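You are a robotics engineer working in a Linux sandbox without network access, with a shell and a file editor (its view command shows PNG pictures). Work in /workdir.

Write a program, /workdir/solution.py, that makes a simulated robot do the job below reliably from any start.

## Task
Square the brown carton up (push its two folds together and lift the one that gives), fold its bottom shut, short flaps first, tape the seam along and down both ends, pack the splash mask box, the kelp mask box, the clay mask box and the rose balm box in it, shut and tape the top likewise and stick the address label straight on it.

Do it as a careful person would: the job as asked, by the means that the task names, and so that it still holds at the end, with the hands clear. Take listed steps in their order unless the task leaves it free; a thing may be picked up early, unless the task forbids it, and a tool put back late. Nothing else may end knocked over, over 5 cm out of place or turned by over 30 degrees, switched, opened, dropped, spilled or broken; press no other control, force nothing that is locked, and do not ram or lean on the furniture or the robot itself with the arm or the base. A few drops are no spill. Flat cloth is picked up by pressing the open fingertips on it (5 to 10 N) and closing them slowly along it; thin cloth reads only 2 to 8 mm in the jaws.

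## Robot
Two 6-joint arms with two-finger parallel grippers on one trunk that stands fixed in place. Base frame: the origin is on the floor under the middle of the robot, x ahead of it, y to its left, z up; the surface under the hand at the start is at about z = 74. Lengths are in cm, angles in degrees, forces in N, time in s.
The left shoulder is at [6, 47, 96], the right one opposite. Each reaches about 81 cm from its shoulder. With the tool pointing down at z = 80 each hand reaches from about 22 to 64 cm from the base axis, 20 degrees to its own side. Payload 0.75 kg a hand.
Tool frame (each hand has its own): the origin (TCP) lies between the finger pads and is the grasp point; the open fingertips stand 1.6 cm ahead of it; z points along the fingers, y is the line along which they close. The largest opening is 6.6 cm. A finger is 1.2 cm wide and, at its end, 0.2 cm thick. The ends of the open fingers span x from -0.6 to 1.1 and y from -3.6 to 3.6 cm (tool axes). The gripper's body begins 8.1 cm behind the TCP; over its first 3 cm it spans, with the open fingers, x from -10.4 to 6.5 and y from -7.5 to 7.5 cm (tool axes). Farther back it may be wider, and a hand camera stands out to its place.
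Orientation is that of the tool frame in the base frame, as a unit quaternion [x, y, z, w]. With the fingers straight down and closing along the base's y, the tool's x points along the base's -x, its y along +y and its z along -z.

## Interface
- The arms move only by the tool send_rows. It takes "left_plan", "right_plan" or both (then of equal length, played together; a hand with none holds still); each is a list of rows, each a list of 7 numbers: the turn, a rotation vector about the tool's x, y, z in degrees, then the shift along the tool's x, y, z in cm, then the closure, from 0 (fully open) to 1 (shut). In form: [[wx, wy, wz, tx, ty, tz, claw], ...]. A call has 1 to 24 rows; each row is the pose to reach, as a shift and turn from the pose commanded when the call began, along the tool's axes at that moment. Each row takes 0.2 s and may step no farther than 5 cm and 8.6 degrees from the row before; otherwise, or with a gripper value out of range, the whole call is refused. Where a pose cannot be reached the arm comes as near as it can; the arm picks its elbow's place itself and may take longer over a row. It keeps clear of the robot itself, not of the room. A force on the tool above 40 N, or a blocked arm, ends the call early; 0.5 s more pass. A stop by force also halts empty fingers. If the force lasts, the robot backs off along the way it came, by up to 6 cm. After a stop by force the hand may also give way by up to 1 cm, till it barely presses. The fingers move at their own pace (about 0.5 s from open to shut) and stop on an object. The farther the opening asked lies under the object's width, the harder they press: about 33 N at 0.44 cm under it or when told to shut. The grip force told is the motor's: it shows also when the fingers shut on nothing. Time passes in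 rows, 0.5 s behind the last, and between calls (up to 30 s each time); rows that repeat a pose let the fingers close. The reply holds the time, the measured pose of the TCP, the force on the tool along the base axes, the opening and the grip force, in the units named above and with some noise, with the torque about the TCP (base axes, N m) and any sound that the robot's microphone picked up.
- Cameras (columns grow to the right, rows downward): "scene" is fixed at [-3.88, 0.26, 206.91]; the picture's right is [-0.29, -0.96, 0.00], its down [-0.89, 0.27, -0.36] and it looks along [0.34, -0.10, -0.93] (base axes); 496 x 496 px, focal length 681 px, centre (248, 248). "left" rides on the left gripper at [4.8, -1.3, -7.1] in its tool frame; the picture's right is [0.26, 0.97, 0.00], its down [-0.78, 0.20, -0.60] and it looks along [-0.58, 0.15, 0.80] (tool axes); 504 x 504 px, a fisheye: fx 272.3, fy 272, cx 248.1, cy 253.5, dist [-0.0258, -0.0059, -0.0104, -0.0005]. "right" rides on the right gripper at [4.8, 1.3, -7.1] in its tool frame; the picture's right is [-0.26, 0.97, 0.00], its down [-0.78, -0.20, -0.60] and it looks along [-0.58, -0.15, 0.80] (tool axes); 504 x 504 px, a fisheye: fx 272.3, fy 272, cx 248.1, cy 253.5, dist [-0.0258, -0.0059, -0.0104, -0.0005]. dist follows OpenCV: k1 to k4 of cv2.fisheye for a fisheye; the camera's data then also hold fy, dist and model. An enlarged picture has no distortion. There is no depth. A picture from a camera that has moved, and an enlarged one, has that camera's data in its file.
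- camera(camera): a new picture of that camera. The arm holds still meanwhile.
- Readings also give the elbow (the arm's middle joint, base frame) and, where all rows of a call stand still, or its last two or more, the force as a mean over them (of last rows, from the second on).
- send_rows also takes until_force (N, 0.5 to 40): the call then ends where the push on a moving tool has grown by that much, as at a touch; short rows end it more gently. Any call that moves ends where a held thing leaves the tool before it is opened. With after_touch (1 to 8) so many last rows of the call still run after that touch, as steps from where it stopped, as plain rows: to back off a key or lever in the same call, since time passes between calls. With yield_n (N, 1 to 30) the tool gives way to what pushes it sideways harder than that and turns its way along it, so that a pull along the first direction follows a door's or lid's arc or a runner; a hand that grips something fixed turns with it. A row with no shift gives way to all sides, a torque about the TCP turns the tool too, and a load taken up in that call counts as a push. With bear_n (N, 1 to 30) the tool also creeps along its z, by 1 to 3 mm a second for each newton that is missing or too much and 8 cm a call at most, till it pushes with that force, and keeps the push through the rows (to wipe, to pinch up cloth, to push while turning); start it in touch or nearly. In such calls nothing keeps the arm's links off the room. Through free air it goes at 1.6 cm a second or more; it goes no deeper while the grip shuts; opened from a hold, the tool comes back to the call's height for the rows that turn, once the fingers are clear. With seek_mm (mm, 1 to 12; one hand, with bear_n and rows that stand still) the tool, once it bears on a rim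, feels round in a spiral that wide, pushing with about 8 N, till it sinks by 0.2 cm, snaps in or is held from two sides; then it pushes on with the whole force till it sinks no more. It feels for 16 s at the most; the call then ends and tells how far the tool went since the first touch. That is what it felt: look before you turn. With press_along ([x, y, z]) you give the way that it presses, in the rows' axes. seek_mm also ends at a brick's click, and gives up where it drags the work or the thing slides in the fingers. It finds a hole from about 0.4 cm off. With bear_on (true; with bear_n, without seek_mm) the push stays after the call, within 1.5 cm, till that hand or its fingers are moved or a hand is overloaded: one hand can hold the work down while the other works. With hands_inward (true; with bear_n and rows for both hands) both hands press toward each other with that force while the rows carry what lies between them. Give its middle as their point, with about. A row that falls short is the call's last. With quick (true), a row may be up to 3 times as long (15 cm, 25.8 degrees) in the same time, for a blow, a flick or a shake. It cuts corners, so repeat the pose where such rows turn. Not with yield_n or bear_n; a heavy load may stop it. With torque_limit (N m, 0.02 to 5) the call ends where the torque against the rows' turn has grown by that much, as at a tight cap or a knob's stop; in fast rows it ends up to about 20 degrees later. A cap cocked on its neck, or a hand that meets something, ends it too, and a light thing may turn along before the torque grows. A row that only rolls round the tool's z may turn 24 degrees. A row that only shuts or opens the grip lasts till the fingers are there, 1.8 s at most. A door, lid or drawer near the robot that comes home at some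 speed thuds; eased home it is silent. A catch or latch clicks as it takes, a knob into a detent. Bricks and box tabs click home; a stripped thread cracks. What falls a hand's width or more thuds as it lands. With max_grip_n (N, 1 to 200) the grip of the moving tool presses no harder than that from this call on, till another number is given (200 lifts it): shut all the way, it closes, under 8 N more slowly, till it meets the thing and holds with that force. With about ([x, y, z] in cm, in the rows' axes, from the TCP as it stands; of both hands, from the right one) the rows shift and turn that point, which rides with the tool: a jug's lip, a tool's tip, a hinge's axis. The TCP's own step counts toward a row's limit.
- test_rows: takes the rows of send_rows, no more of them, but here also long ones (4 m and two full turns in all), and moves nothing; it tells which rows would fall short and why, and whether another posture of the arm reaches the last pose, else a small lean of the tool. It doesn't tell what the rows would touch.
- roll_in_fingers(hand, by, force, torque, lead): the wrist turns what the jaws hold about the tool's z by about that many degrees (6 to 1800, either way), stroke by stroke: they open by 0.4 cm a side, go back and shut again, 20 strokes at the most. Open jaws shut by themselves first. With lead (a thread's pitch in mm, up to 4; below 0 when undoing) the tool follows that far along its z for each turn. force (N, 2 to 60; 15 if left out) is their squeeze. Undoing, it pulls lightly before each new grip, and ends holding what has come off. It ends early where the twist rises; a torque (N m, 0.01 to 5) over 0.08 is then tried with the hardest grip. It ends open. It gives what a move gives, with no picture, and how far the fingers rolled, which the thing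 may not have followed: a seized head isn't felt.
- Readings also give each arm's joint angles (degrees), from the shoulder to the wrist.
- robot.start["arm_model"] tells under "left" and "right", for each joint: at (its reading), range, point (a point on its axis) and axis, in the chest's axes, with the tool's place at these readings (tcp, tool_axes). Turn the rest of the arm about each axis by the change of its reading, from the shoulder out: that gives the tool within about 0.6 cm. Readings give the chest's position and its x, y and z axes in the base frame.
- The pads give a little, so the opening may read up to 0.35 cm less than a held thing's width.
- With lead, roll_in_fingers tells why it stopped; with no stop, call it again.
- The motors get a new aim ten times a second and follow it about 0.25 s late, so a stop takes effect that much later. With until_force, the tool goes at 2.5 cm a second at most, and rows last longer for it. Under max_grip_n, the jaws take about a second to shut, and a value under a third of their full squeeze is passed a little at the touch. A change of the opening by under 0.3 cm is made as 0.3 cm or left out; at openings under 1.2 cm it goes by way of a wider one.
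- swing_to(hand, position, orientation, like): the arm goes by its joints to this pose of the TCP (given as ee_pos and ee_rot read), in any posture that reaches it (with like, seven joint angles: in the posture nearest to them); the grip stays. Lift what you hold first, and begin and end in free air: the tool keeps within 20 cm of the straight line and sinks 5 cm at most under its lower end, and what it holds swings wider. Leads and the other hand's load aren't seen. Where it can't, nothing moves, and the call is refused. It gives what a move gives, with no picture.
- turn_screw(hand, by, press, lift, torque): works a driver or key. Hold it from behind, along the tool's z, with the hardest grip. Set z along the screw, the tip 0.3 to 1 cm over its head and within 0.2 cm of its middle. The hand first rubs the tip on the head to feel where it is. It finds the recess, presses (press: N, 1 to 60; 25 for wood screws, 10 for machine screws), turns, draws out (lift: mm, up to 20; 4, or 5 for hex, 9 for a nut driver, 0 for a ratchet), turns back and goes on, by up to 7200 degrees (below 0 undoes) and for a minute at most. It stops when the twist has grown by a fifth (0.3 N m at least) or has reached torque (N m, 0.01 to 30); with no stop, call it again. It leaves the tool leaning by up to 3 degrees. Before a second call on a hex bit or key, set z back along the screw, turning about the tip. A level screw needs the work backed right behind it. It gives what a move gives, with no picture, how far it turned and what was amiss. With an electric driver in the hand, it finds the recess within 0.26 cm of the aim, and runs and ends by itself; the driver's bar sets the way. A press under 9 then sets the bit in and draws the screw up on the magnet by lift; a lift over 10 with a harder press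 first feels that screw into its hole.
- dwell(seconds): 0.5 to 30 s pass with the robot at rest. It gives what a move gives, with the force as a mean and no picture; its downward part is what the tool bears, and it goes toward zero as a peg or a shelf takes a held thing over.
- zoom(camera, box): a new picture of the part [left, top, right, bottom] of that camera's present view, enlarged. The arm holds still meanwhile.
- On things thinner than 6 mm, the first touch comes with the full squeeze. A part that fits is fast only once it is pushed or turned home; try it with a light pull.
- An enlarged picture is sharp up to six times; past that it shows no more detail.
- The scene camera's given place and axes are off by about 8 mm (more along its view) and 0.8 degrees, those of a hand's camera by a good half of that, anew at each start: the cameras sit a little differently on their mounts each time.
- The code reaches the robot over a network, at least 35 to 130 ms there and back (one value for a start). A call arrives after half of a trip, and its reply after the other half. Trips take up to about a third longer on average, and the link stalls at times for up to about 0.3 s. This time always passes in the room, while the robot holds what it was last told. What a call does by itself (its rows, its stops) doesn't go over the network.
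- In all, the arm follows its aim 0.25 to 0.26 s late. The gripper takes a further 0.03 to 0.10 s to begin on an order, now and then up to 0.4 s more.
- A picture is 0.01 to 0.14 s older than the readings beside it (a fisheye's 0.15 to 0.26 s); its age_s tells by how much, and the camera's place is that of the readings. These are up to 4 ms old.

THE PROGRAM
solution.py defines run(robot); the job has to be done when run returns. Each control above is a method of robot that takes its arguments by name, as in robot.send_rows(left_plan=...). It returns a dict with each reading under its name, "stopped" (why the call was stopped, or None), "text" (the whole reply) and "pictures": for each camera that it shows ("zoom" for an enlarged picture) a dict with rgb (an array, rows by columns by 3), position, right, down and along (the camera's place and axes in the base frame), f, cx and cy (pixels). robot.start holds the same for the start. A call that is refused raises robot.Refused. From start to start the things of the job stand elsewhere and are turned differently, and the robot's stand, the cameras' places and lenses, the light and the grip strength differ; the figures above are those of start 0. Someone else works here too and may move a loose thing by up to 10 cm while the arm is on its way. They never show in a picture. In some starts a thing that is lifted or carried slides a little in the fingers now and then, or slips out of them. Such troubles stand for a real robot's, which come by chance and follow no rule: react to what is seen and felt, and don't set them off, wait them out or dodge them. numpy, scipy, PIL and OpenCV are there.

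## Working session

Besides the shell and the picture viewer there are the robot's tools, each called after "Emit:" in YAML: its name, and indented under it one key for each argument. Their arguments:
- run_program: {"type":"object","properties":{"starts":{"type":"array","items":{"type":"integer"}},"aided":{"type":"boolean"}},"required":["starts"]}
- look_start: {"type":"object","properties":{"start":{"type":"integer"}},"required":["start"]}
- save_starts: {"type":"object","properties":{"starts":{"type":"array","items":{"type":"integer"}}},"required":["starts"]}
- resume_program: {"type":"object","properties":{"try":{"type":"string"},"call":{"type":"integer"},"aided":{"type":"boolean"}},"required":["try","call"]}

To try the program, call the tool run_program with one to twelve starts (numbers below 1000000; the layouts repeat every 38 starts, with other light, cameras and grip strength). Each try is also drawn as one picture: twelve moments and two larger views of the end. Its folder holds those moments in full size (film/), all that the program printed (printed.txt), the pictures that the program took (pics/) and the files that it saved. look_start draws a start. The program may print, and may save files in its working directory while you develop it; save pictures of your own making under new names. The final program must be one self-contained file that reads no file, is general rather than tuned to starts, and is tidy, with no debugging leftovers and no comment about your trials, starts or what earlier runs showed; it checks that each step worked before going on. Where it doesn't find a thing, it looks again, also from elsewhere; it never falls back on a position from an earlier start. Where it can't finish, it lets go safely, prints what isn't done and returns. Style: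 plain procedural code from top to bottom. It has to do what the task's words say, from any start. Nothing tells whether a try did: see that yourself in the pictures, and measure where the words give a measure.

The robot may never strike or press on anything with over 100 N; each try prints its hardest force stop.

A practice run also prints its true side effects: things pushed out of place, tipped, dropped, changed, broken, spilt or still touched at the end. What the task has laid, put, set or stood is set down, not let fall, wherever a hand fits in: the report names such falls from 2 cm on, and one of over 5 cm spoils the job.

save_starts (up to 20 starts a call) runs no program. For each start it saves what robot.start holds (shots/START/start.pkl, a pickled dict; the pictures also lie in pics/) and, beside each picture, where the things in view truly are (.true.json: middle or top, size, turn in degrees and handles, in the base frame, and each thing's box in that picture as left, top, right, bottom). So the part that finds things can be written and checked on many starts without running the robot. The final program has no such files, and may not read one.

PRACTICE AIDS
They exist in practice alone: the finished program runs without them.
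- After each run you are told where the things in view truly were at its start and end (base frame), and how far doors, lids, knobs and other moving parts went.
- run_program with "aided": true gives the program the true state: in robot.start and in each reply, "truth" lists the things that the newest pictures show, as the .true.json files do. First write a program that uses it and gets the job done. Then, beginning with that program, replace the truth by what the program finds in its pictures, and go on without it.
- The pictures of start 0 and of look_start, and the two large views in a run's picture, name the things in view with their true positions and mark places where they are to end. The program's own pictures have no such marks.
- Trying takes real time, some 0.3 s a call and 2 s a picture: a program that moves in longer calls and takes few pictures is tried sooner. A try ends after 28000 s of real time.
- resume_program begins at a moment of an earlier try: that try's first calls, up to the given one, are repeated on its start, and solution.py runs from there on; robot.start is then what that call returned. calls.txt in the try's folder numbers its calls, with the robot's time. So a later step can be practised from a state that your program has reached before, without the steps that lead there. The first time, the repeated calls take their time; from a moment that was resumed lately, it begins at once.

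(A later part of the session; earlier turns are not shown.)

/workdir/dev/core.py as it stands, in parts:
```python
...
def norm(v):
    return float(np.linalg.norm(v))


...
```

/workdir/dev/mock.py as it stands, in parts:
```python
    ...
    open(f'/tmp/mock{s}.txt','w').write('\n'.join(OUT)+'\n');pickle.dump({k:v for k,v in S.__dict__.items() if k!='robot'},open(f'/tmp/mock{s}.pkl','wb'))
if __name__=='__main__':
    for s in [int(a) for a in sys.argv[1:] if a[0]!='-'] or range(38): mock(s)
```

```bash
cd /workdir && ls runs/142_start230 runs/142_start230/film && ls runs/142_start230/pics | wc -l && cat src/i_tape.py
```

```text
runs/142_start230:
calls.txt
film
film.png
pics
printed.txt
solution.py

runs/142_start230/film:
00_0s.png
01_49s.png
02_89s.png
03_148s.png
04_237s.png
05_371s.png
06_550s.png
07_835s.png
08_993s.png
09_1222s.png
10_1428s.png
11_1685s.png
284


# ---------------------------------------------------------------- the tape gun

HANDLE, HANDLE_END, HANDLE_SIZE, GUN_WEIGHT = vec(-8.6, -2.7, -0.7), vec(-16, -2.7, 0), 2.2, 4
LOOSE = 14  # a grip in which the gun turns by its own weight
WALL_WAY, TOP_WAY = END + ROLLER_RADIUS - 0.2, TOP + ROLLER_RADIUS - 0.2  # where the roller's axle goes


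def gun_grip(x, around=()):
    """The right hand's working grip on the gun that lies flat at x, as slanted as the wrist allows, or None."""
    for slant, skew in product(range(30, -1, -3), (0, 3, -3, 6, -6)) if len(x) == 3 else ():
        pose = attach(on_table('gun', x), (HANDLE, about_z(skew) @ about_y(-slant) @ tool(-Z, X)))
        if leeway('right', [shifted(pose, 16 * Z), pose]) > 0.5 and gap_between(hand_parts(pose, 6.6), around) > 0:
            return pose
    return None


def at_home():
    off = S.spot['gun'][:3] - S.home
    return not perched('gun') and norm(off[:2]) < 3 and abs(wrap(off[2])) < 15


def held_gun(change=np.zeros(6)):
    """The gun's pose in the right hand, turned about the handle and shifted by that change."""
    place, axes = attach(pose_of('right'), invert(S.hold['right']))
    turned = axes @ turn(change[:3])
    return place + axes @ (HANDLE + change[3:]) - turned @ HANDLE, turned


def hold_gun(frame):
    S.hold['right'], S.carrying['right'] = attach(invert(frame), pose_of('right')), 'gun'
    place, axes = invert(S.hold['right'])
    S.load['right'], S.point['right'] = placed(GUN, place, axes), place + axes @ ROLLER


def take_gun():
    """Lifts the gun by its handle; its head then droops. False if it had moved or was missed."""
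    park('left')
    grip('right', 0)
    if not approach('gun', 'right', shifted(gun_grip(S.spot['gun'], others('gun')), 3 * Z)):
        return False
    pose = gun_grip(S.spot['gun'], others('gun'))
    if not pose:
        return False
    travel('right', shifted(pose, 6 * Z))
    settle('right')
    go({'right': pose}, step=1.5)
    grip('right', 1, LOOSE)
    status('right', 'gripped') #dev
    if not holds('right', HANDLE_SIZE):
        grip('right', 0)
        shift('right', 10 * Z)
        return False
    hold_gun(on_table('gun', S.spot['gun']))
    S.home, S.borrowed = S.home if S.borrowed or at_home() else S.spot['gun'], True
    del S.parts['gun']
    droop = 44 - np.degrees(np.arccos(-S.hold['right'][1][2, 2]))
    move({'right': shifted(pose, 21 * sin(droop) * Z)}, step=1.5, pushes={'right': GUN_WEIGHT / 2 * Z})
    status('right', 'drooped %d' % droop) #dev
    grip('right', 1)
    move({'right': shifted(pose, 16 * Z)}, step=2, pushes={'right': GUN_WEIGHT * Z})
    status('right', S.reply.get('right_finger_force')) #dev
    hold_gun(held_gun(vec(0, droop, 0, 0, 0, 0)))
    return True


def end_grip(x, slant, side, by=0 * Z):
    """The right hand, either way round, on the handle's end of the gun that lies at x on either face."""
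    place, axes = on_table('gun', x)
    level = axes * vec(1, *[np.sign(axes[2, 2])] * 2)
    return leaning('right', place + axes @ HANDLE_END + by, level @ about_y(-slant) @ tool(-Z, side * X), 2, 35)


def hanging_way(x):
    """Which way round to take the handle's end of the gun that lies at x, and how to lift it, or None."""
    end, face = attach(on_table('gun', x), (HANDLE_END, np.eye(3)))[0], np.sign(on_table('gun', x)[1][2, 2])
    inward = (shoulder('right') - end) * vec(1, 1, 0)
    for dip, side, slant, reach in product((1.6, 0.6), (-face, face), (15, 0, 30, -15, -30), (52, 44)):
        top = 33 * Z + max(0, norm(inward) - reach) * unit(inward)
        way = [end_grip(x, slant, side, share * top - dip * Z) for share in (0, 0.3, 1)]
        if workable('right', way[0], others('gun'), 4.6) and leeway('right', way) > 0.5:
            return side, way
    return None


def homing_way(side):
    """The way of the gun that hangs by its handle's end: its nose is swung forward and set down, and
    the handle is lowered till it lies at home."""
    arc = [(8, 32), (8, 32), (8, 26), (2, 22), (-2, 18), (-2, 8), (0, -1.6)]
    ways = [[end_grip(S.home, slant - 25 * (k == 0), side, ahead * heading(S.home[2]) + up * Z)
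             for k, (ahead, up) in enumerate(arc)] for slant in (30, 20, 10, 0)]
    return max(ways, key=lambda way: min(0.8, leeway('right', way)))


def right_gun(side, way):
    """Brings a gun that lies askew home: it hangs loosely by its handle's end, is turned round if it
    had fallen on its other face, and is laid down nose first."""
    flipped = on_table('gun', S.spot['gun'])[1][2, 2] < 0
    log('right_gun', S.spot['gun'], side, flipped) #dev
    park('left')
    grip('right', 0.3)
    pose = approach('gun', 'right', way[0])
    if not pose:
        return
    go({'right': pose}, step=1.5)
    grip('right', 1, LOOSE)
    status('right', 'gripped') #dev
    if HANDLE_SIZE - 0.5 < width('right') < 3.9:  # leaning jaws meet the handle's corners
        S.hold['right'], S.carrying['right'], S.borrowed = (0 * Z, np.eye(3)), 'gun', True
        S.load['right'] = rigid(drum(0, 0, 7, (0, 28)))
        del S.parts['gun']
        move({'right': way[1:]}, step=2, pushes={'right': GUN_WEIGHT * Z})
        status('right', 'hangs'); S.robot.camera(camera='scene'); S.robot.camera(camera='right') #dev
        travel('right', homing_way(side)[0])
        way = homing_way(-side if flipped else side)
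        swing({'right': [inverse('right', way[0])]})
        status('right', 'home'); S.robot.camera(camera='right') #dev
        grip('right', 1)
        move({'right': way[1:]}, step=1.5, hold=1, pushes={'right': 0 * Z})
        status('right', 'laid') #dev
        S.spot['gun'] = S.home
    let_go('right', 0.3)
    shift('right', 10 * Z, step=2.5)
    seek('gun')


def fetch_gun():
    """Takes the gun up; one that has fallen badly is first laid flat, drawn nearer or brought home."""
    for _ in range(9):
        if abs(on_table('gun', S.spot['gun'])[1][2, 2]) < 0.5:
            if not topple('gun'):
                break
        elif gun_grip(S.spot['gun'], others('gun')):
            if take_gun():
                return
        elif hanging_way(S.spot['gun']):
            right_gun(*hanging_way(S.spot['gun']))
        elif not drag('gun', hanging_way, GUN_WEIGHT):
            break
    raise Failed('the tape gun cannot be taken up')


def see_gun():
    """Measures how the gun sits in the hand."""
    views = glance(held_gun()[0], 22, *HANDS)
    x, support = max((fit(lambda x: placed(GUN, *held_gun(x)), (0, droop, 0, 0, 0, 0), (3, 4, 3, 0.4, 0.1, 0.3),
                          views, others()) for droop in range(-15, 16, 5)), key=lambda result: result[1])
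    log('  gun fit', x, '%.2f' % support) #dev
    if support < 0.3:
        raise Failed('the tape gun does not sit in the hand as it should')
    hold_gun(held_gun(x))


def return_gun():
    """Lays the gun back where it was, head first."""
    park('left')
    pose = gun_grip(S.home)
    travel('right', shifted(pose, 14 * Z))
    go({'right': shifted(pose, 8 * Z)})
    move({'right': pose}, step=1.2, hold=1, pushes={'right': 0 * Z})
    let_go('right')
    note('gun', S.home)
    shift('right', 10 * Z, step=2.5)
    confirm('gun', glance(on_table('gun', S.home)[0], 22, 'right'))
    S.borrowed = not at_home()


def gun_frame(frame, spot, lean):
    """The gun's pose with its roller at a spot of the carton; it leans forward by `lean`."""
    axes = frame[1] @ about_y(-lean) @ np.column_stack([-Z, X, -Y])
    return frame[0] + frame[1] @ spot - axes @ ROLLER, axes


def holding_pose(frame, height=0.0):
    """The left hand's open fingertips on both long flaps."""
    return by_tip(frame[0] + frame[1] @ vec(-6.5, 0, TOP + 0.5 + height), frame[1] @ tool(0.6 * X - Z, -X))


def steadying_pose(frame, height=0.0):
    """The left hand's shut fingertips on the far long flap, beside the tape."""
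    return by_tip(frame[0] + frame[1] @ vec(-3, 5.6, TOP + 0.5 + height), frame[1] @ tool(vec(0.4, -1.05, -1), Y))


def hold_flaps(frame):
    go({'left': holding_pose(frame, 5.5)})
    work({'left': [holding_pose(frame, height) for height in (4.5, 3.5, 2.5, 1.5, 0.7, 0)]}, 16)
    move({'left': holding_pose(frame)}, hold=2, pushes={'left': -16 * Z})
    status('left', 'holding'); tell() #dev
    if lag('left')[2] < -0.9:
        raise Failed('the long flaps do not shut')


def roll(frame, *steps):
    """Takes the roller through points of the seam's plane, each with the gun's lean, a push along the
    carton and one down. Returns how often the tape was heard to run off the roll."""
    before = S.heard.count('rip')
    for x, z, lean, along, down in steps:
        S.side = np.clip(S.side + 2 * lag('right') @ frame[1][:, 1], -3, 3)
        if not move({'right': attach(gun_frame(frame, vec(x, 0, z), lean), S.hold['right'])}, step=0.8, angle=4,
                    pushes={'right': frame[1] @ vec(along, S.side, GUN_WEIGHT - down)}) or norm(lag('right')) > 3.5:
            raise Failed('the tape gun caught on something')
    h = S.heard; where('%.1f %.1f %d r%d' % (x, z, lean, h.count('rip') - before)); S.heard = h #dev
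    return S.heard.count('rip') - before


def roll_on_wall(frame, end, steps, push):
    """Presses the roller on the far (1) or near (-1) wall and rolls it through these heights, each with a lean.
    Returns where along the carton it went, as the gun gives in the grip."""
    x = end * WALL_WAY
    roll(frame, (x + 0.7 * end, *steps[0], 0, 0), *[(x, *steps[0], -end * push, 0)] * 2)
    x -= end * np.clip(end * lag('right') @ frame[1][:, 0], 0, 1.2)
    roll(frame, *((x, *step, -end * push, 0) for step in steps))
    return x


def start_tape(frame):
    """Rolls the tape's end onto the far wall, harder if too little tape runs off. Returns the roller's place and push."""
    roll(frame, (WALL_WAY + 4, 0.7, -5, 0, 0))
    settle('right')
    for push in (5.5, 6.5, 7.5):
        x = roll_on_wall(frame, 1, [(z, -5) for z in (0.7, 2.4, 4.3)], push)
        S.heard = S.heard.split('snap')[-1]
        if S.heard.count('rip') >= 2:
            return x, -push
        roll(frame, (WALL_WAY + 1, 4.3, -5, 0, 0))
        see_gun()
    raise Failed('the tape does not stick to the end of the carton')


def lay_tape(frame):
    """One strip up the far end, along the seam and down the near end, where it is cut."""
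    S.side, S.heard, way = 0, '', frame
    x, push = start_tape(frame)
    roll(way, (x, 5.5, -5, push, 0), (x, 6.8, -5, -3, 0), (12.4, 8.8, -5, 0, 0), (10, 8.8, -5, 0, 0))
    for _ in range(2):  # the top's height is felt with the roller
        roll(way, (9, TOP_WAY, -5, -1, 7))
        way = shifted(way, -np.clip(lag('right')[2], -0.6, 0.6) * Z)
    first = roll(way, *((x, TOP_WAY, -5, -2, 7) for x in (7.5, 5, 2, -2)))
    ease('left')
    shift('left', 5 * Z - 3 * frame[1][:, 0])
    grip('left', 1)
    move({'left': [steadying_pose(frame, 8), steadying_pose(frame, 1.5)]})
    move({'left': steadying_pose(frame)}, step=0.5, hold=2, pushes={'left': -14 * Z})
    second = roll(way, (-4.5, TOP_WAY, 0, -1, 7), (-7, TOP_WAY, 10, -1, 6), (-9, TOP_WAY, 25, -1, 5),
                  (-10.5, TOP_WAY, 40, -1, 4.5), (-11.3, TOP_WAY, 44, -2, 2))
    roll(way, (-13, 7, 54, -1, 0))
    # down the near wall the gun lies as flat as the robot's platform lets it, so that the push doesn't prise the jaws open
    steps = [(z, np.interp(frame[0][2] + z - S.table, (7.1, 11.8), (68, 80))) for z in (4.1, 2.8, 1.4)]
    for x in (-13.9, -14.6, -15.3, -16):
        roll(way, (x, *steps[0], -1, 1))
        if lag('right')[2] > -0.6:
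            break
    x = roll_on_wall(way, -1, steps[:2], 4)
    whole = min(first, second) >= 2 and 'snap' not in S.heard
    roll(way, (x, *steps[2], 4, 0), *((x, 1.4, lean, 2.5, 0) for lean in (64, 50, 36, 24)),
         (-WALL_WAY - 3, 1.4, 24, 0, 0), (-WALL_WAY - 7, 3, 24, 0, 0), (-WALL_WAY - 7, 12, 24, 0, 0))
    ease('left')
    shift('left', 8 * Z)
    log('heard', first, second, S.heard) #dev
    if not whole:
        raise Failed('the tape broke on its way')


STRIP = block((-10, 10), (-2.4, 2.4), (TOP - 0.02, TOP))


def tape_seam():
    """Holds the long flaps shut, tapes them, puts the gun back and looks at the strip."""
    if S.stance not in S.taped:
        slide_carton(S.taping)
        fetch_gun()
        frame = carton_frame()
        travel('right', attach(gun_frame(frame, vec(END + 8, 0, TOP + 4), -10), S.hold['right']))
        grip('left', 0)
        travel('left', holding_pose(frame, 8))
        hold_flaps(frame)
        note_carton(S.spot['carton'], S.stance, S.corner, SHUT)
        see_gun()
        lay_tape(frame)
        S.taped.add(S.stance)
        return_gun()
    for _ in range(2):
        if S.borrowed:
            fetch_gun()
            return_gun()
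    note_carton(S.spot['carton'], S.stance, S.corner, SHUT)
    views = see_carton()
    x, support = max((fit(lambda x: [(STRIP, *attach(carton_frame(), (x[0] * Y, about_z(x[1]))))], (side, 0), (0.5, 2), views)
                      for side in (0, 1, -1)), key=lambda result: result[1])
    log('strip', x, '%.2f' % support) #dev
    if support < 0.3 or abs(x[0]) > 1.6:
        S.taped.remove(S.stance)
        raise Failed('the tape does not lie along the seam')
```

View /workdir/runs/142_start234/film.png

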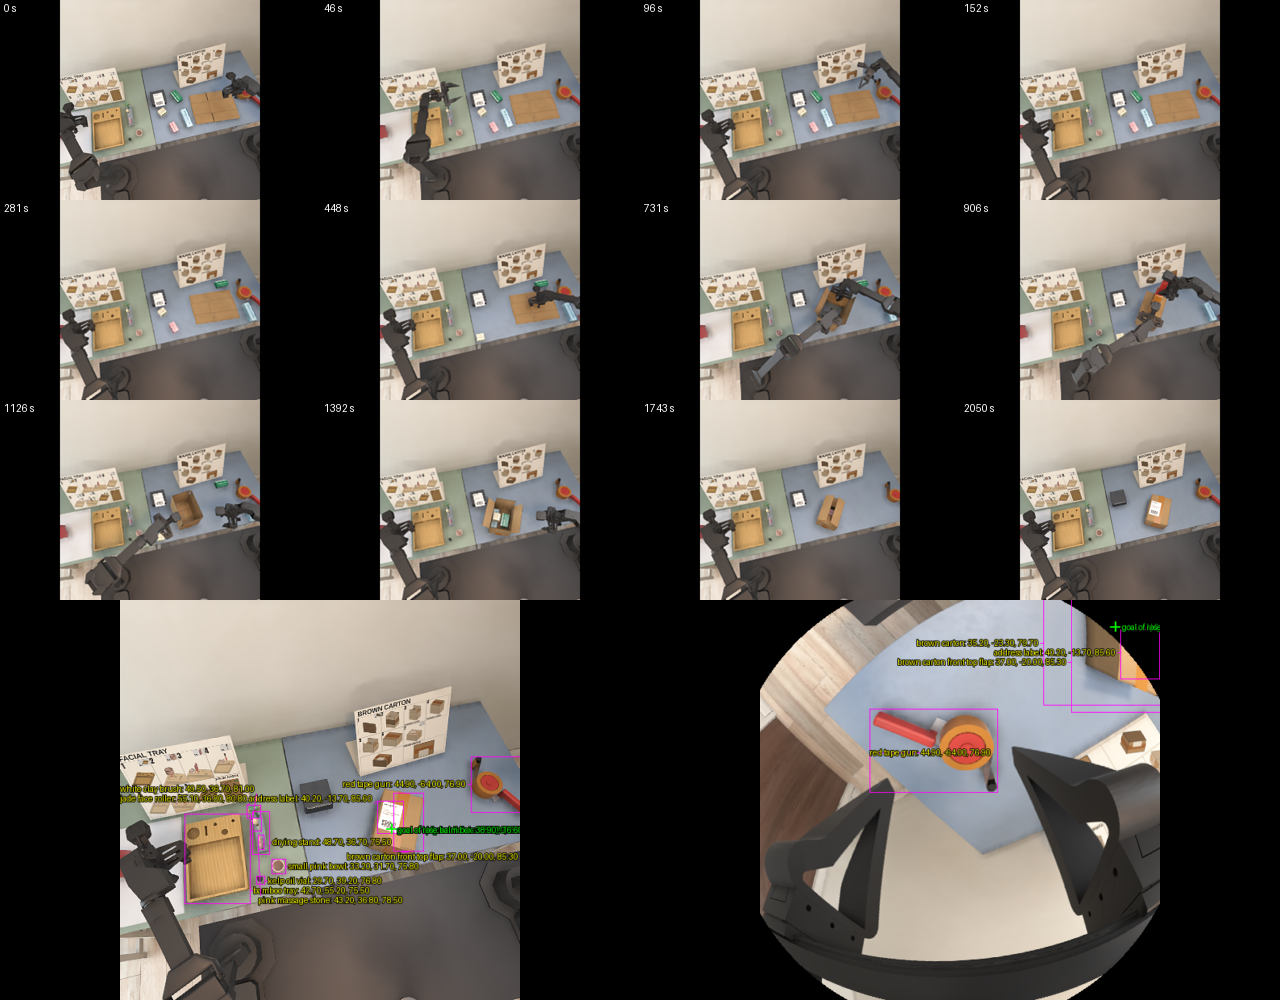

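```bash
cd /workdir && cat dev/pics.py; ls runs/142_start230/pics | grep png | tr '\n' ' '; head -5 runs/142_start230/calls.txt; tail -30 runs/142_start230/calls.txt | cut -c1-150; cat src/k_label.py
```

```text
# pics.py RUN t0 t1 [cols] [size] [cams]: montage of the pictures taken between two times
import sys,glob,cv2,numpy as np,re,json,os
r='/workdir/runs/'+sys.argv[1];t0,t1=map(float,sys.argv[2:4]);cols=int(sys.argv[4]) if len(sys.argv)>4 else 3;size=int(sys.argv[5]) if len(sys.argv)>5 else 400;cams=sys.argv[6] if len(sys.argv)>6 else 'zlr'
calls=[l.split() for l in open(r+'/calls.txt')];fs=[]
files=sorted(glob.glob(r+'/pics/*.png'),key=lambda f:int(os.path.basename(f).split('_')[0]))
files=files[3:];T=[float(c[1]) for c in calls if c[3] in('camera','zoom')][-len(files):]
for f,t in zip(files,T):
    n,c=os.path.basename(f)[:-4].split('_')[:2]
    if t0<=t<=t1 and c[0] in cams: fs.append(f)
print([os.path.basename(f) for f in fs]);ims=[cv2.resize(cv2.imread(f),(size,size),interpolation=cv2.INTER_AREA) for f in fs][:24]
ims+=[np.zeros_like(ims[0])]*(-len(ims)%cols);cv2.imwrite('/workdir/view/a.png',np.vstack([np.hstack(ims[i:i+cols]) for i in range(0,len(ims),cols)]))
000_left.png 000_right.png 000_scene.png 002_scene.png 003_zoom.png 007_left.png 010_left.png 014_left.png 018_left.png 022_left.png 026_left.png 029_left.png 033_left.png 036_left.png 040_left.png 043_left.png 047_left.png 052_right.png 056_right.png 059_right.png 063_right.png 067_right.png 071_right.png 074_right.png 078_right.png 081_right.png 085_right.png 088_right.png 092_right.png 097_zoom.png 1011_zoom.png 1012_right.png 1019_zoom.png 1020_left.png 1021_right.png 1027_zoom.png 1028_left.png 102_left.png 1042_zoom.png 105_left.png 1072_zoom.png 1073_left.png 1074_right.png 110_zoom.png 115_right.png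 118_right.png 123_zoom.png 127_right.png 131_right.png 139_zoom.png 140_left.png 158_zoom.png 159_left.png 165_zoom.png 166_left.png 179_zoom.png 180_left.png 202_zoom.png 203_left.png 209_zoom.png 210_left.png 211_right.png 242_zoom.png 243_left.png 244_right.png 250_zoom.png 251_left.png 252_right.png 287_zoom.png 288_left.png 289_right.png 315_zoom.png 316_left.png 317_right.png 344_zoom.png 345_left.png 346_right.png 383_zoom.png 384_left.png 385_right.png 420_zoom.png 421_left.png 422_right.png 428_zoom.png 429_right.png 458_zoom.png 459_left.png 460_right.png 521_zoom.png 522_right.png 529_zoom.png 530_left.png 531_right.png 556_zoom.png 557_left.png 558_right.png 605_zoom.png 606_left.png 607_right.png 632_zoom.png 633_left.png 634_right.png 665_zoom.png 666_left.png 667_right.png 672_zoom.png 673_left.png 695_zoom.png 696_left.png 697_right.png 713_zoom.png 714_left.png 715_right.png 720_zoom.png 721_left.png 745_zoom.png 746_left.png 747_right.png 752_zoom.png 753_left.png 777_zoom.png 778_left.png 779_right.png 785_zoom.png 786_left.png 805_zoom.png 806_left.png 807_right.png 844_zoom.png 845_left.png 846_right.png 882_zoom.png 883_left.png 884_right.png 911_zoom.png 912_left.png 913_right.png 919_zoom.png 920_right.png 950_zoom.png 951_left.png 952_right.png 1 4.2 s send_rows
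2 4.3 s camera
3 4.4 s zoom
4 8.6 s send_rows
5 9.7 s dwell
987 1626.0 s send_rows
988 1626.8 s send_rows
989 1627.6 s send_rows
990 1629.1 s send_rows
991 1630.1 s send_rows
992 1632.2 s send_rows
993 1633.9 s send_rows
994 1639.5 s send_rows
995 1641.0 s send_rows
996 1644.2 s send_rows
997 1645.2 s send_rows
998 1646.1 s send_rows
999 1647.3 s send_rows
1000 1648.0 s send_rows
1001 1648.8 s send_rows
1002 1649.6 s send_rows
1003 1651.1 s send_rows
1004 1653.5 s send_rows
1005 1654.5 s send_rows
1006 1655.5 s send_rows
1007 1659.7 s send_rows
1008 1660.8 s send_rows
1009 1664.4 s send_rows
1010 1665.4 s send_rows
1011 1666.4 s dwell
1012 1666.5 s zoom
1013 1666.6 s camera
1014 1666.7 s camera
1015 1682.0 s send_rows
1016 1684.9 s send_rows


# ---------------------------------------------------------------- the label

PINCH = 4.3  # from the label's middle to the fingertips that hold it


def label_pose(frame, back, height, pitch, skew):
    """The left fingertips, one over the other, behind the label's middle and pitched down."""
    return by_tip(frame[0] + frame[1] @ vec(-PINCH - back, 0, height),
                  frame[1] @ about_y(pitch) @ about_z(skew) @ jaws(X, Z))


def label_on_feeder():
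    return attach(on_table('feeder', S.spot['feeder']), (LABEL_ON_FEEDER, about_z(90)))


def label_on_carton():
    """The label's place: lengthwise in the middle of the top, between the seam and the far long edge."""
    return attach(carton_frame(), (vec(0, 3.3, TOP), np.eye(3)))


def peeling_way(skew, pitch):
    """The left hand's poses to the label's free end, and from there upward till it is off the feeder."""
    return [label_pose(label_on_feeder(), back, height, max(pitch, least), skew) for back, height, least in
            ((5, 9, 20), (4, 0.5, 0), (0, 0.1, 0), (-0.3, 1.5, 22), (-1.3, 4, 28), (-2.8, 7.5, 30), (-2.8, 17, 28))]


def laying_way(skew):
    """The left hand's poses that set the label's far end down first and then the rest, and that leave it."""
    return [label_pose(label_on_carton(), back, height, 32, skew) for back, height in
            ((-3, 13), (-3, 7.5), (-1.5, 5), (-0.5, 2.8), (-0.1, 1.4), (0, 1.1), (3.5, 1.1), (7, 8))]


def label_grip():
    """The room, the skew and the pitch with which the left hand takes the label best."""
    options = []
    for pitch, skew in product((15, 19, 23), (0, -10, 10, -20)):
        way = peeling_way(skew, pitch)
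        options.append((min(1.5, leeway('left', way + laying_way(skew)),
                            *(clearance(limb('left', pose), others('feeder')) for pose in way[:4])), skew, pitch))
    return max(options, key=lambda option: option[0])


def see_label(frame, views, spread):
    """How far the label is turned from that pose, or None if it isn't there within a few times the spread."""
    x, support = max((fit(lambda x: [(LABEL, frame[0] + frame[1] @ vec(*x[:2], 0), frame[1] @ about_z(x[2] + 90))],
                          (along * spread, 0, 0), (spread, spread, 5 * spread), views) for along in (0, -2.5, 2.5)),
                     key=lambda result: result[1])
    log('label', x, '%.2f' % support) #dev
    return x[2] if support > 0.46 else None


def pressing_pose(along, height=0.0):
    place, axes = label_on_carton()
    return leaning('right', place + axes @ vec(along, 0, 0.2 + height), axes @ tool(0.15 * Y - Z, -X))


def press_label(along):
    go({'right': [pressing_pose(along, 5), pressing_pose(along, 1.2)]})
    move({'right': pressing_pose(along)}, step=0.5, hold=2, pushes={'right': -8 * Z})


def rub_label(along):
    move({'right': pressing_pose(along)}, step=0.8, hold=2)
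    ease('right')
    shift('right', 5 * Z)


def peel_label(skew, pitch):
    """Peels the label off the feeder and brings it over the carton. False if it stayed on the feeder."""
    seen = S.spot['feeder']
    park('right')
    grip('left', 0.6)
    travel('left', peeling_way(skew, pitch)[0])
    if not confirm('feeder', glance(label_on_feeder()[0], 16, 'left')) or norm(S.spot['feeder'][:2] - seen[:2]) > 2:
        return False
    way = peeling_way(skew, pitch)
    go({'left': way[1]}, step=2)
    go({'left': way[2]}, step=1)
    grip('left', 1)
    move({'left': way[3:]}, step=0.8, angle=5)
    go({'left': laying_way(skew)[0]}, step=2.5)
    return see_label(label_on_feeder(), glance(label_on_feeder()[0], 16), 0.2) is None


def lay_label(skew):
    """Lays the held label on the carton and rubs it down."""
    way = laying_way(skew)
    move({'left': way[1:5]}, step=0.7)
    grip('right', 0.55)
    travel('right', pressing_pose(3, 8))
    press_label(3)
    send({'left': [way[5]] * 2}, {'left': 0.78})
    move({'left': way[6]}, step=0.5)
    move({'left': way[7]}, step=1.5)
    park('left')
    rub_label(-5.4)
    press_label(0)
    rub_label(5.4)


def stick_label():
    """Slides the carton aside if it bars the way to the feeder, labels it and looks at the label."""
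    for _ in range(0 if S.peeled else 4):
        if label_grip()[0] < 1:
            slide_carton(S.taping + vec(0, -7, 6))
        room, skew, pitch = label_grip()
        log('label grip', '%.1f' % room, skew, pitch) #dev
        if room < -0.5:
            raise Failed('the left hand has no room at the feeder')
        S.peeled = peel_label(skew, pitch)
        if S.peeled:
            lay_label(skew)
            break
    turned = see_label(label_on_carton(), see_carton(), 0.8)
    if turned is None or abs(turned) > 10:
        raise Failed('the label is not straight on the carton')
```

```bash
cd /workdir && cat runs/142_start230/pics/529_zoom.json; echo; cat runs/142_start230/pics/530_left.json; echo; python3 /tmp/crop.py 142_start230:1019_zoom:250,250,500 142_start230:1020_left:250,250,500 142_start230:1021_right:250,250,500 142_start230:1072_zoom:250,250,500 142_start230:1073_left:250,250,500 142_start230:1074_right:250,250,500; cat /tmp/crop.py
```

```text
{"position": [22.3, 7.24, 177.62], "right": [-0.1619, -0.9868, 0.0], "down": [-0.9627, 0.158, -0.2197], "along": [0.2168, -0.0356, -0.9756], "f": 987.7, "cx": 60.1, "cy": 242.3, "age_s": 0.046}
{"position": [24.58, 14.48, 112.12], "right": [0.8654, 0.4983, -0.0516], "down": [0.3383, -0.5053, 0.7939], "along": [0.3695, -0.7045, -0.6059], "f": 272.3, "cx": 248.1, "cy": 253.5, "fy": 272.0, "dist": [-0.0258, -0.0059, -0.0104, -0.0005], "model": "fisheye", "age_s": 0.219}
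import sys,cv2,numpy as np,subprocess
# crop.py run:file:x0,y0,size ...
ims=[]
for a in sys.argv[1:]:
    r,f,b=a.split(':');x,y,s=map(int,b.split(','))
    ims.append(cv2.resize(cv2.imread(f'/workdir/runs/{r}/pics/{f}.png')[y:y+s,x:x+s],(480,480),interpolation=cv2.INTER_CUBIC))
ims+=[np.zeros_like(ims[0])]*(-len(ims)%4)
cv2.imwrite('/workdir/view/a.png',np.vstack([np.hstack(ims[i:i+4]) for i in range(0,len(ims),4)]))
```

View /workdir/view/a.png

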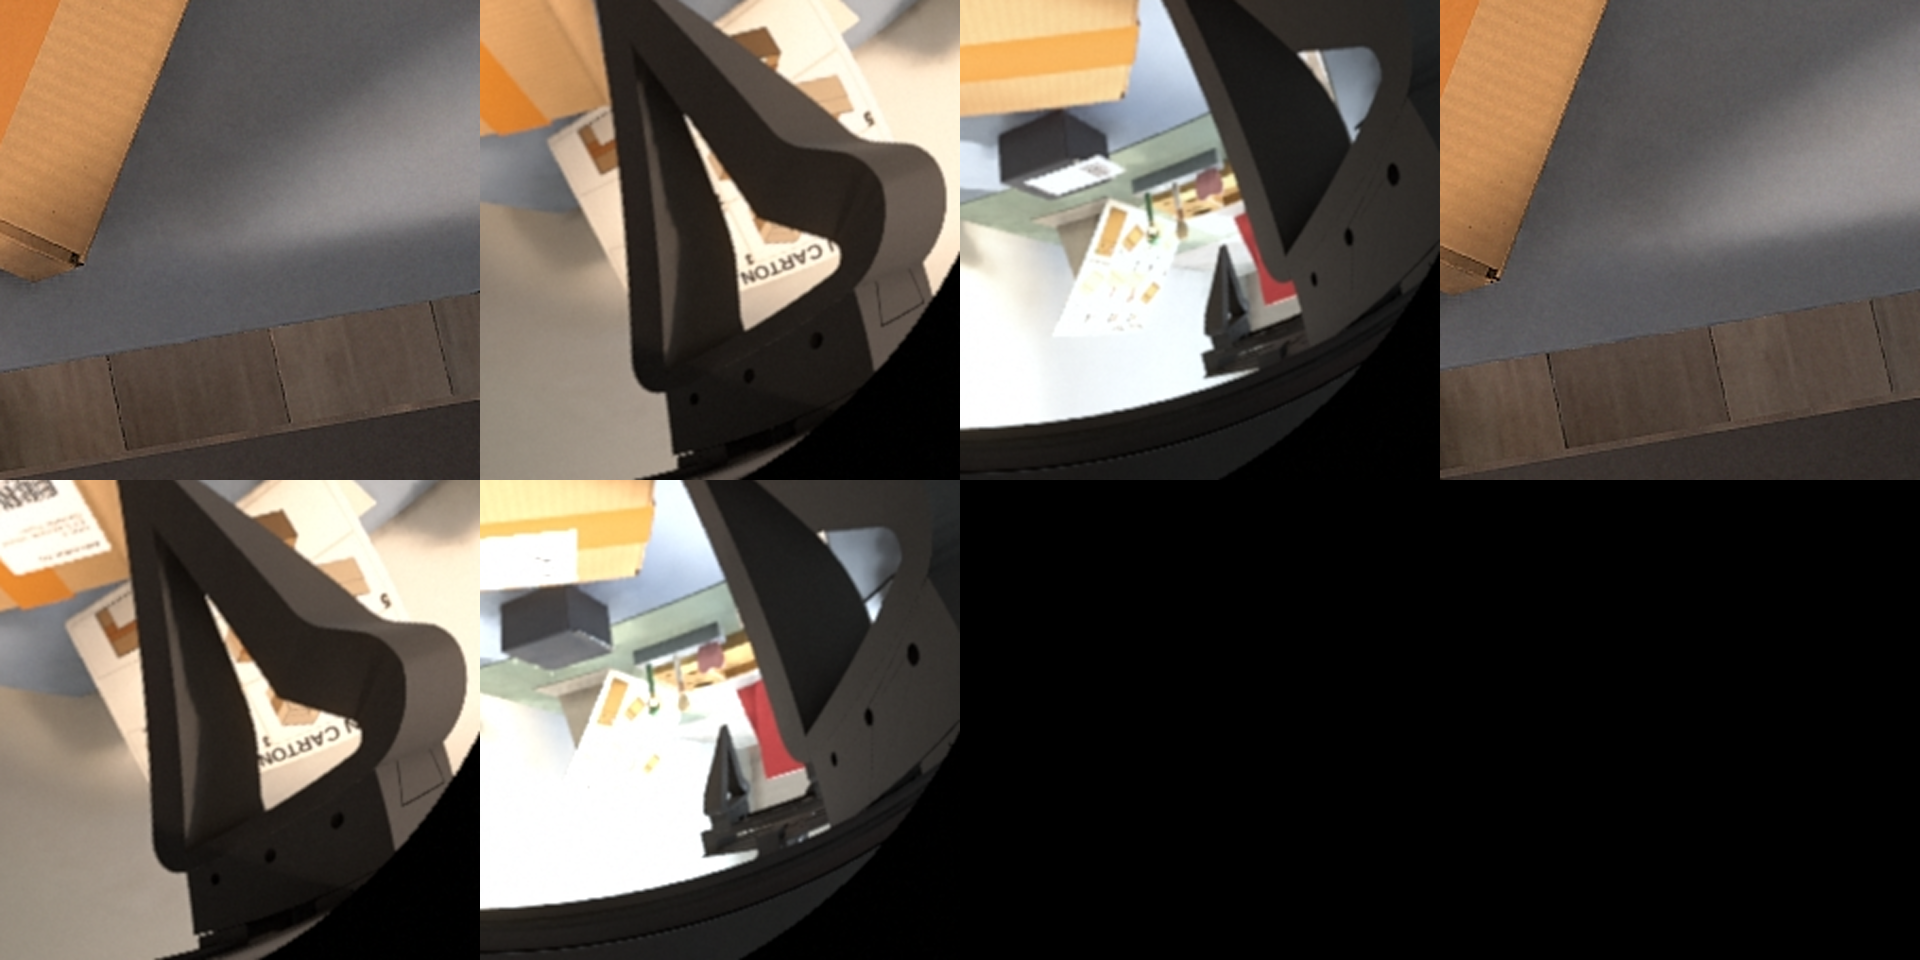

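```bash
cd /workdir && cat > dev/sheet.py <<'E'
# sheet.py MODE RUN... : upright views of the carton in the program's own pictures
import sys,glob,json,os,cv2,numpy as np
def load(r):
    fs=sorted(glob.glob(f'/workdir/runs/{r}/pics/*.png'),key=lambda f:int(os.path.basename(f).split('_')[0]))[3:]
    groups=[]
    for f in fs:
        n,c=os.path.basename(f)[:-4].split('_')[:2];d=json.load(open(f[:-4]+'.json'));d['file']=f;d['n']=int(n)
        if c=='zoom' or not groups: groups.append({})
        groups[-1][c]=d
    return groups
def aim(d,z=80):
    v=np.array(d['along'])+np.array(d['right'])*(248-d['cx'])/d['f']+np.array(d['down'])*(248-d['cy'])/d['f'];p=np.array(d['position'])
    return p+v*(z-p[2])/v[2]
def view(d,target,half=17,N=260):
    p=np.array(d['position']);a=target-p;D=np.linalg.norm(a);a/=D
    r=np.cross(a,[0,0,1.]) if a[2]>-0.85 else np.cross(a,[1.,0,0]);r/=np.linalg.norm(r);dn=np.cross(a,r)
    u=np.linspace(-half,half,N)/D;R=a+u[None,:,None]*r+u[:,None,None]*dn
    x,y,z=(R@np.array(d[k]) for k in('right','down','along'))
    if d.get('model')=='fisheye':
        q=np.hypot(x,y)+1e-9;t=np.arctan2(q,z);k=d['dist'];t=t*(1+k[0]*t**2+k[1]*t**4+k[2]*t**6+k[3]*t**8);x,y=x*t/q,y*t/q
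    else: x,y=x/z,y/z
    return cv2.remap(cv2.imread(d['file']),(d['cx']+d['f']*x).astype('f4'),(d['cy']+d.get('fy',d['f'])*y).astype('f4'),cv2.INTER_CUBIC)
if __name__=='__main__':
    rows=[]
    for r in sys.argv[2:]:
        G=[g for g in load(r) if 'zoom' in g];full=lambda g:len(g)==3
        taped=[G[i+1] for i in range(len(G)-1) if set(G[i])=={'zoom','right'} and aim(G[i]['zoom'])[1]<-36 and full(G[i+1]) and np.linalg.norm(aim(G[i+1]['zoom'])[:2]-(41,-10.5))<6 and i>=1 and full(G[i-1]) and aim(G[i-1]['zoom'],95)[1]<-12]
        print(r,[g['zoom']['n'] for g in taped],G[-1]['zoom']['n'])
        ims=[]
        for g,cams in((taped[0],('zoom','left','right')),(taped[-1],('left','right')),(G[-1],('zoom','left'))):
            ims+=[view(g[c],aim(g['zoom'],81)) for c in cams]
        row=np.hstack(ims);cv2.putText(row,r[-3:],(3,18),0,0.6,(255,255,255),2);rows.append(row)
    cv2.imwrite('/workdir/view/a.png',np.vstack(rows))
E
python3 dev/sheet.py t 142_start23{0,1,2,3,4,5}
```

```text
142_start230 [] 1072Traceback (most recent call last):
  File "/workdir/dev/sheet.py", line 30, in <module>
    for g,cams in((taped[0],('zoom','left','right')),(taped[-1],('left','right')),(G[-1],('zoom','left'))):
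                   ~~~~~^^^
IndexError: list index out of range
```

View /workdir/view/a.png

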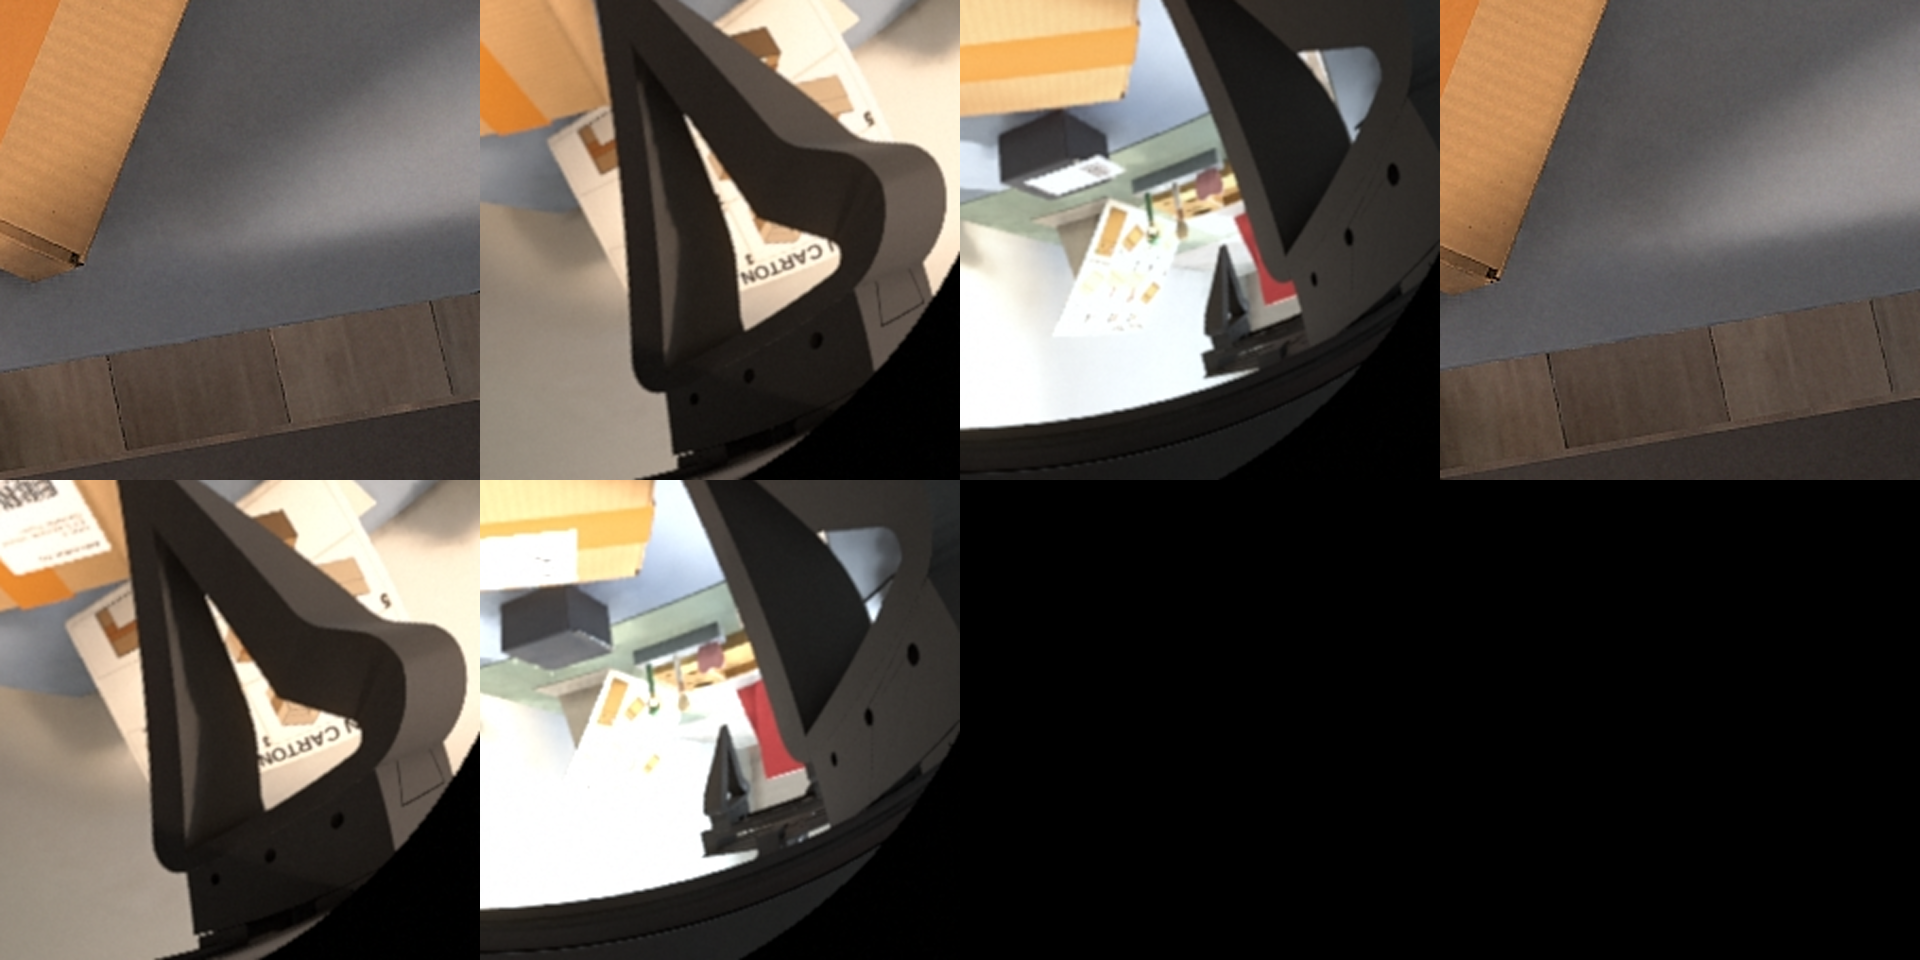

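```bash
cd /workdir && python3 - <<'E'
import sys;sys.path.insert(0,'dev')
from sheet import *
for g in load('142_start230')[13:]:
    d=g['zoom'];print(d['n'],list(g),aim(d).round(0),cv2.imread(d['file']).shape[:2],round(d['f']))
E
```

```text
287 ['zoom', 'left', 'right'] [ 40. -10.  80.] (496, 496) 1023
315 ['zoom', 'left', 'right'] [ 41. -15.  80.] (496, 496) 980
344 ['zoom', 'left', 'right'] [ 40. -15.  80.] (496, 496) 976
383 ['zoom', 'left', 'right'] [ 40. -16.  80.] (496, 496) 984
420 ['zoom', 'left', 'right'] [ 40. -16.  80.] (496, 496) 984
428 ['zoom', 'right'] [ 49. -29.  80.] (496, 496) 1467
458 ['zoom', 'left', 'right'] [ 65. -25.  80.] (496, 496) 1003
521 ['zoom', 'right'] [ 49. -27.  80.] (496, 496) 1331
529 ['zoom', 'left', 'right'] [ 40. -15.  80.] (496, 496) 988
556 ['zoom', 'left', 'right'] [ 39. -10.  80.] (496, 496) 976
605 ['zoom', 'left', 'right'] [38. -9. 80.] (496, 496) 1027
632 ['zoom', 'left', 'right'] [37. -5. 80.] (496, 496) 1019
665 ['zoom', 'left', 'right'] [37. -5. 80.] (496, 496) 1019
672 ['zoom', 'left'] [29. 33. 80.] (496, 496) 1310
695 ['zoom', 'left', 'right'] [36. -5. 80.] (496, 496) 1019
713 ['zoom', 'left', 'right'] [36. -5. 80.] (496, 496) 1019
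720 ['zoom', 'left'] [55. 33. 80.] (496, 496) 1381
745 ['zoom', 'left', 'right'] [37. -5. 80.] (496, 496) 1023
752 ['zoom', 'left'] [42. 29. 80.] (496, 496) 1324
777 ['zoom', 'left', 'right'] [37. -5. 80.] (496, 496) 1019
785 ['zoom', 'left'] [30. 22. 80.] (496, 496) 1290
805 ['zoom', 'left', 'right'] [37. -5. 80.] (496, 496) 1023
844 ['zoom', 'left', 'right'] [37. -5. 80.] (496, 496) 1027
882 ['zoom', 'left', 'right'] [37. -5. 80.] (496, 496) 1027
911 ['zoom', 'left', 'right'] [ 40. -13.  80.] (496, 496) 1048
919 ['zoom', 'right'] [ 49. -29.  80.] (496, 496) 1467
950 ['zoom', 'left', 'right'] [ 66. -27.  80.] (496, 496) 1070
1011 ['zoom', 'right'] [ 49. -27.  80.] (496, 496) 1331
1019 ['zoom', 'left', 'right'] [ 39. -13.  80.] (496, 496) 1048
1027 ['zoom', 'left'] [52. 21. 80.] (496, 496) 1575
1042 ['zoom'] [52. 21. 80.] (496, 496) 1575
1072 ['zoom', 'left', 'right'] [ 39. -13.  80.] (496, 496) 1048
```

```bash
cd /workdir && python3 - <<'E'
s=open('dev/sheet.py').read()
i=s.index("        taped=[");j=s.index("\n",i)
s=s[:i]+"        zr=lambda g:set(g)=={'zoom','right'}\n        taped=[G[i+1] for i in range(2,len(G)-1) if zr(G[i]) and full(G[i+1]) and full(G[i-1]) and G[i-1]['right']['position'][0]>45 and G[i]['zoom']['n']-G[i-1]['zoom']['n']>45]"+s[j:]
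s=s.replace("aim(g['zoom'],81)","centre(g)").replace("if __name__","""def centre(g):
    A=np.zeros((3,3));b=np.zeros(3)
    for c in('left','right'):
        a=np.array(g[c]['along']);M=np.eye(3)-np.outer(a,a);A+=M;b+=M@g[c]['position']
    return np.array([*np.linalg.solve(A,b)[:2],81])
if __name__""")
open('dev/sheet.py','w').write(s)
E
python3 dev/sheet.py t 142_start23{0,1,2,3,4,5}
```

```text
142_start230 [529, 1019] 1072
142_start231 [594, 1068] 1121
142_start232 [628, 1148] 1225
142_start233 [674, 1143] 1195
142_start234 [657, 1176] 1253
142_start235 [631, 1090] 1144
```

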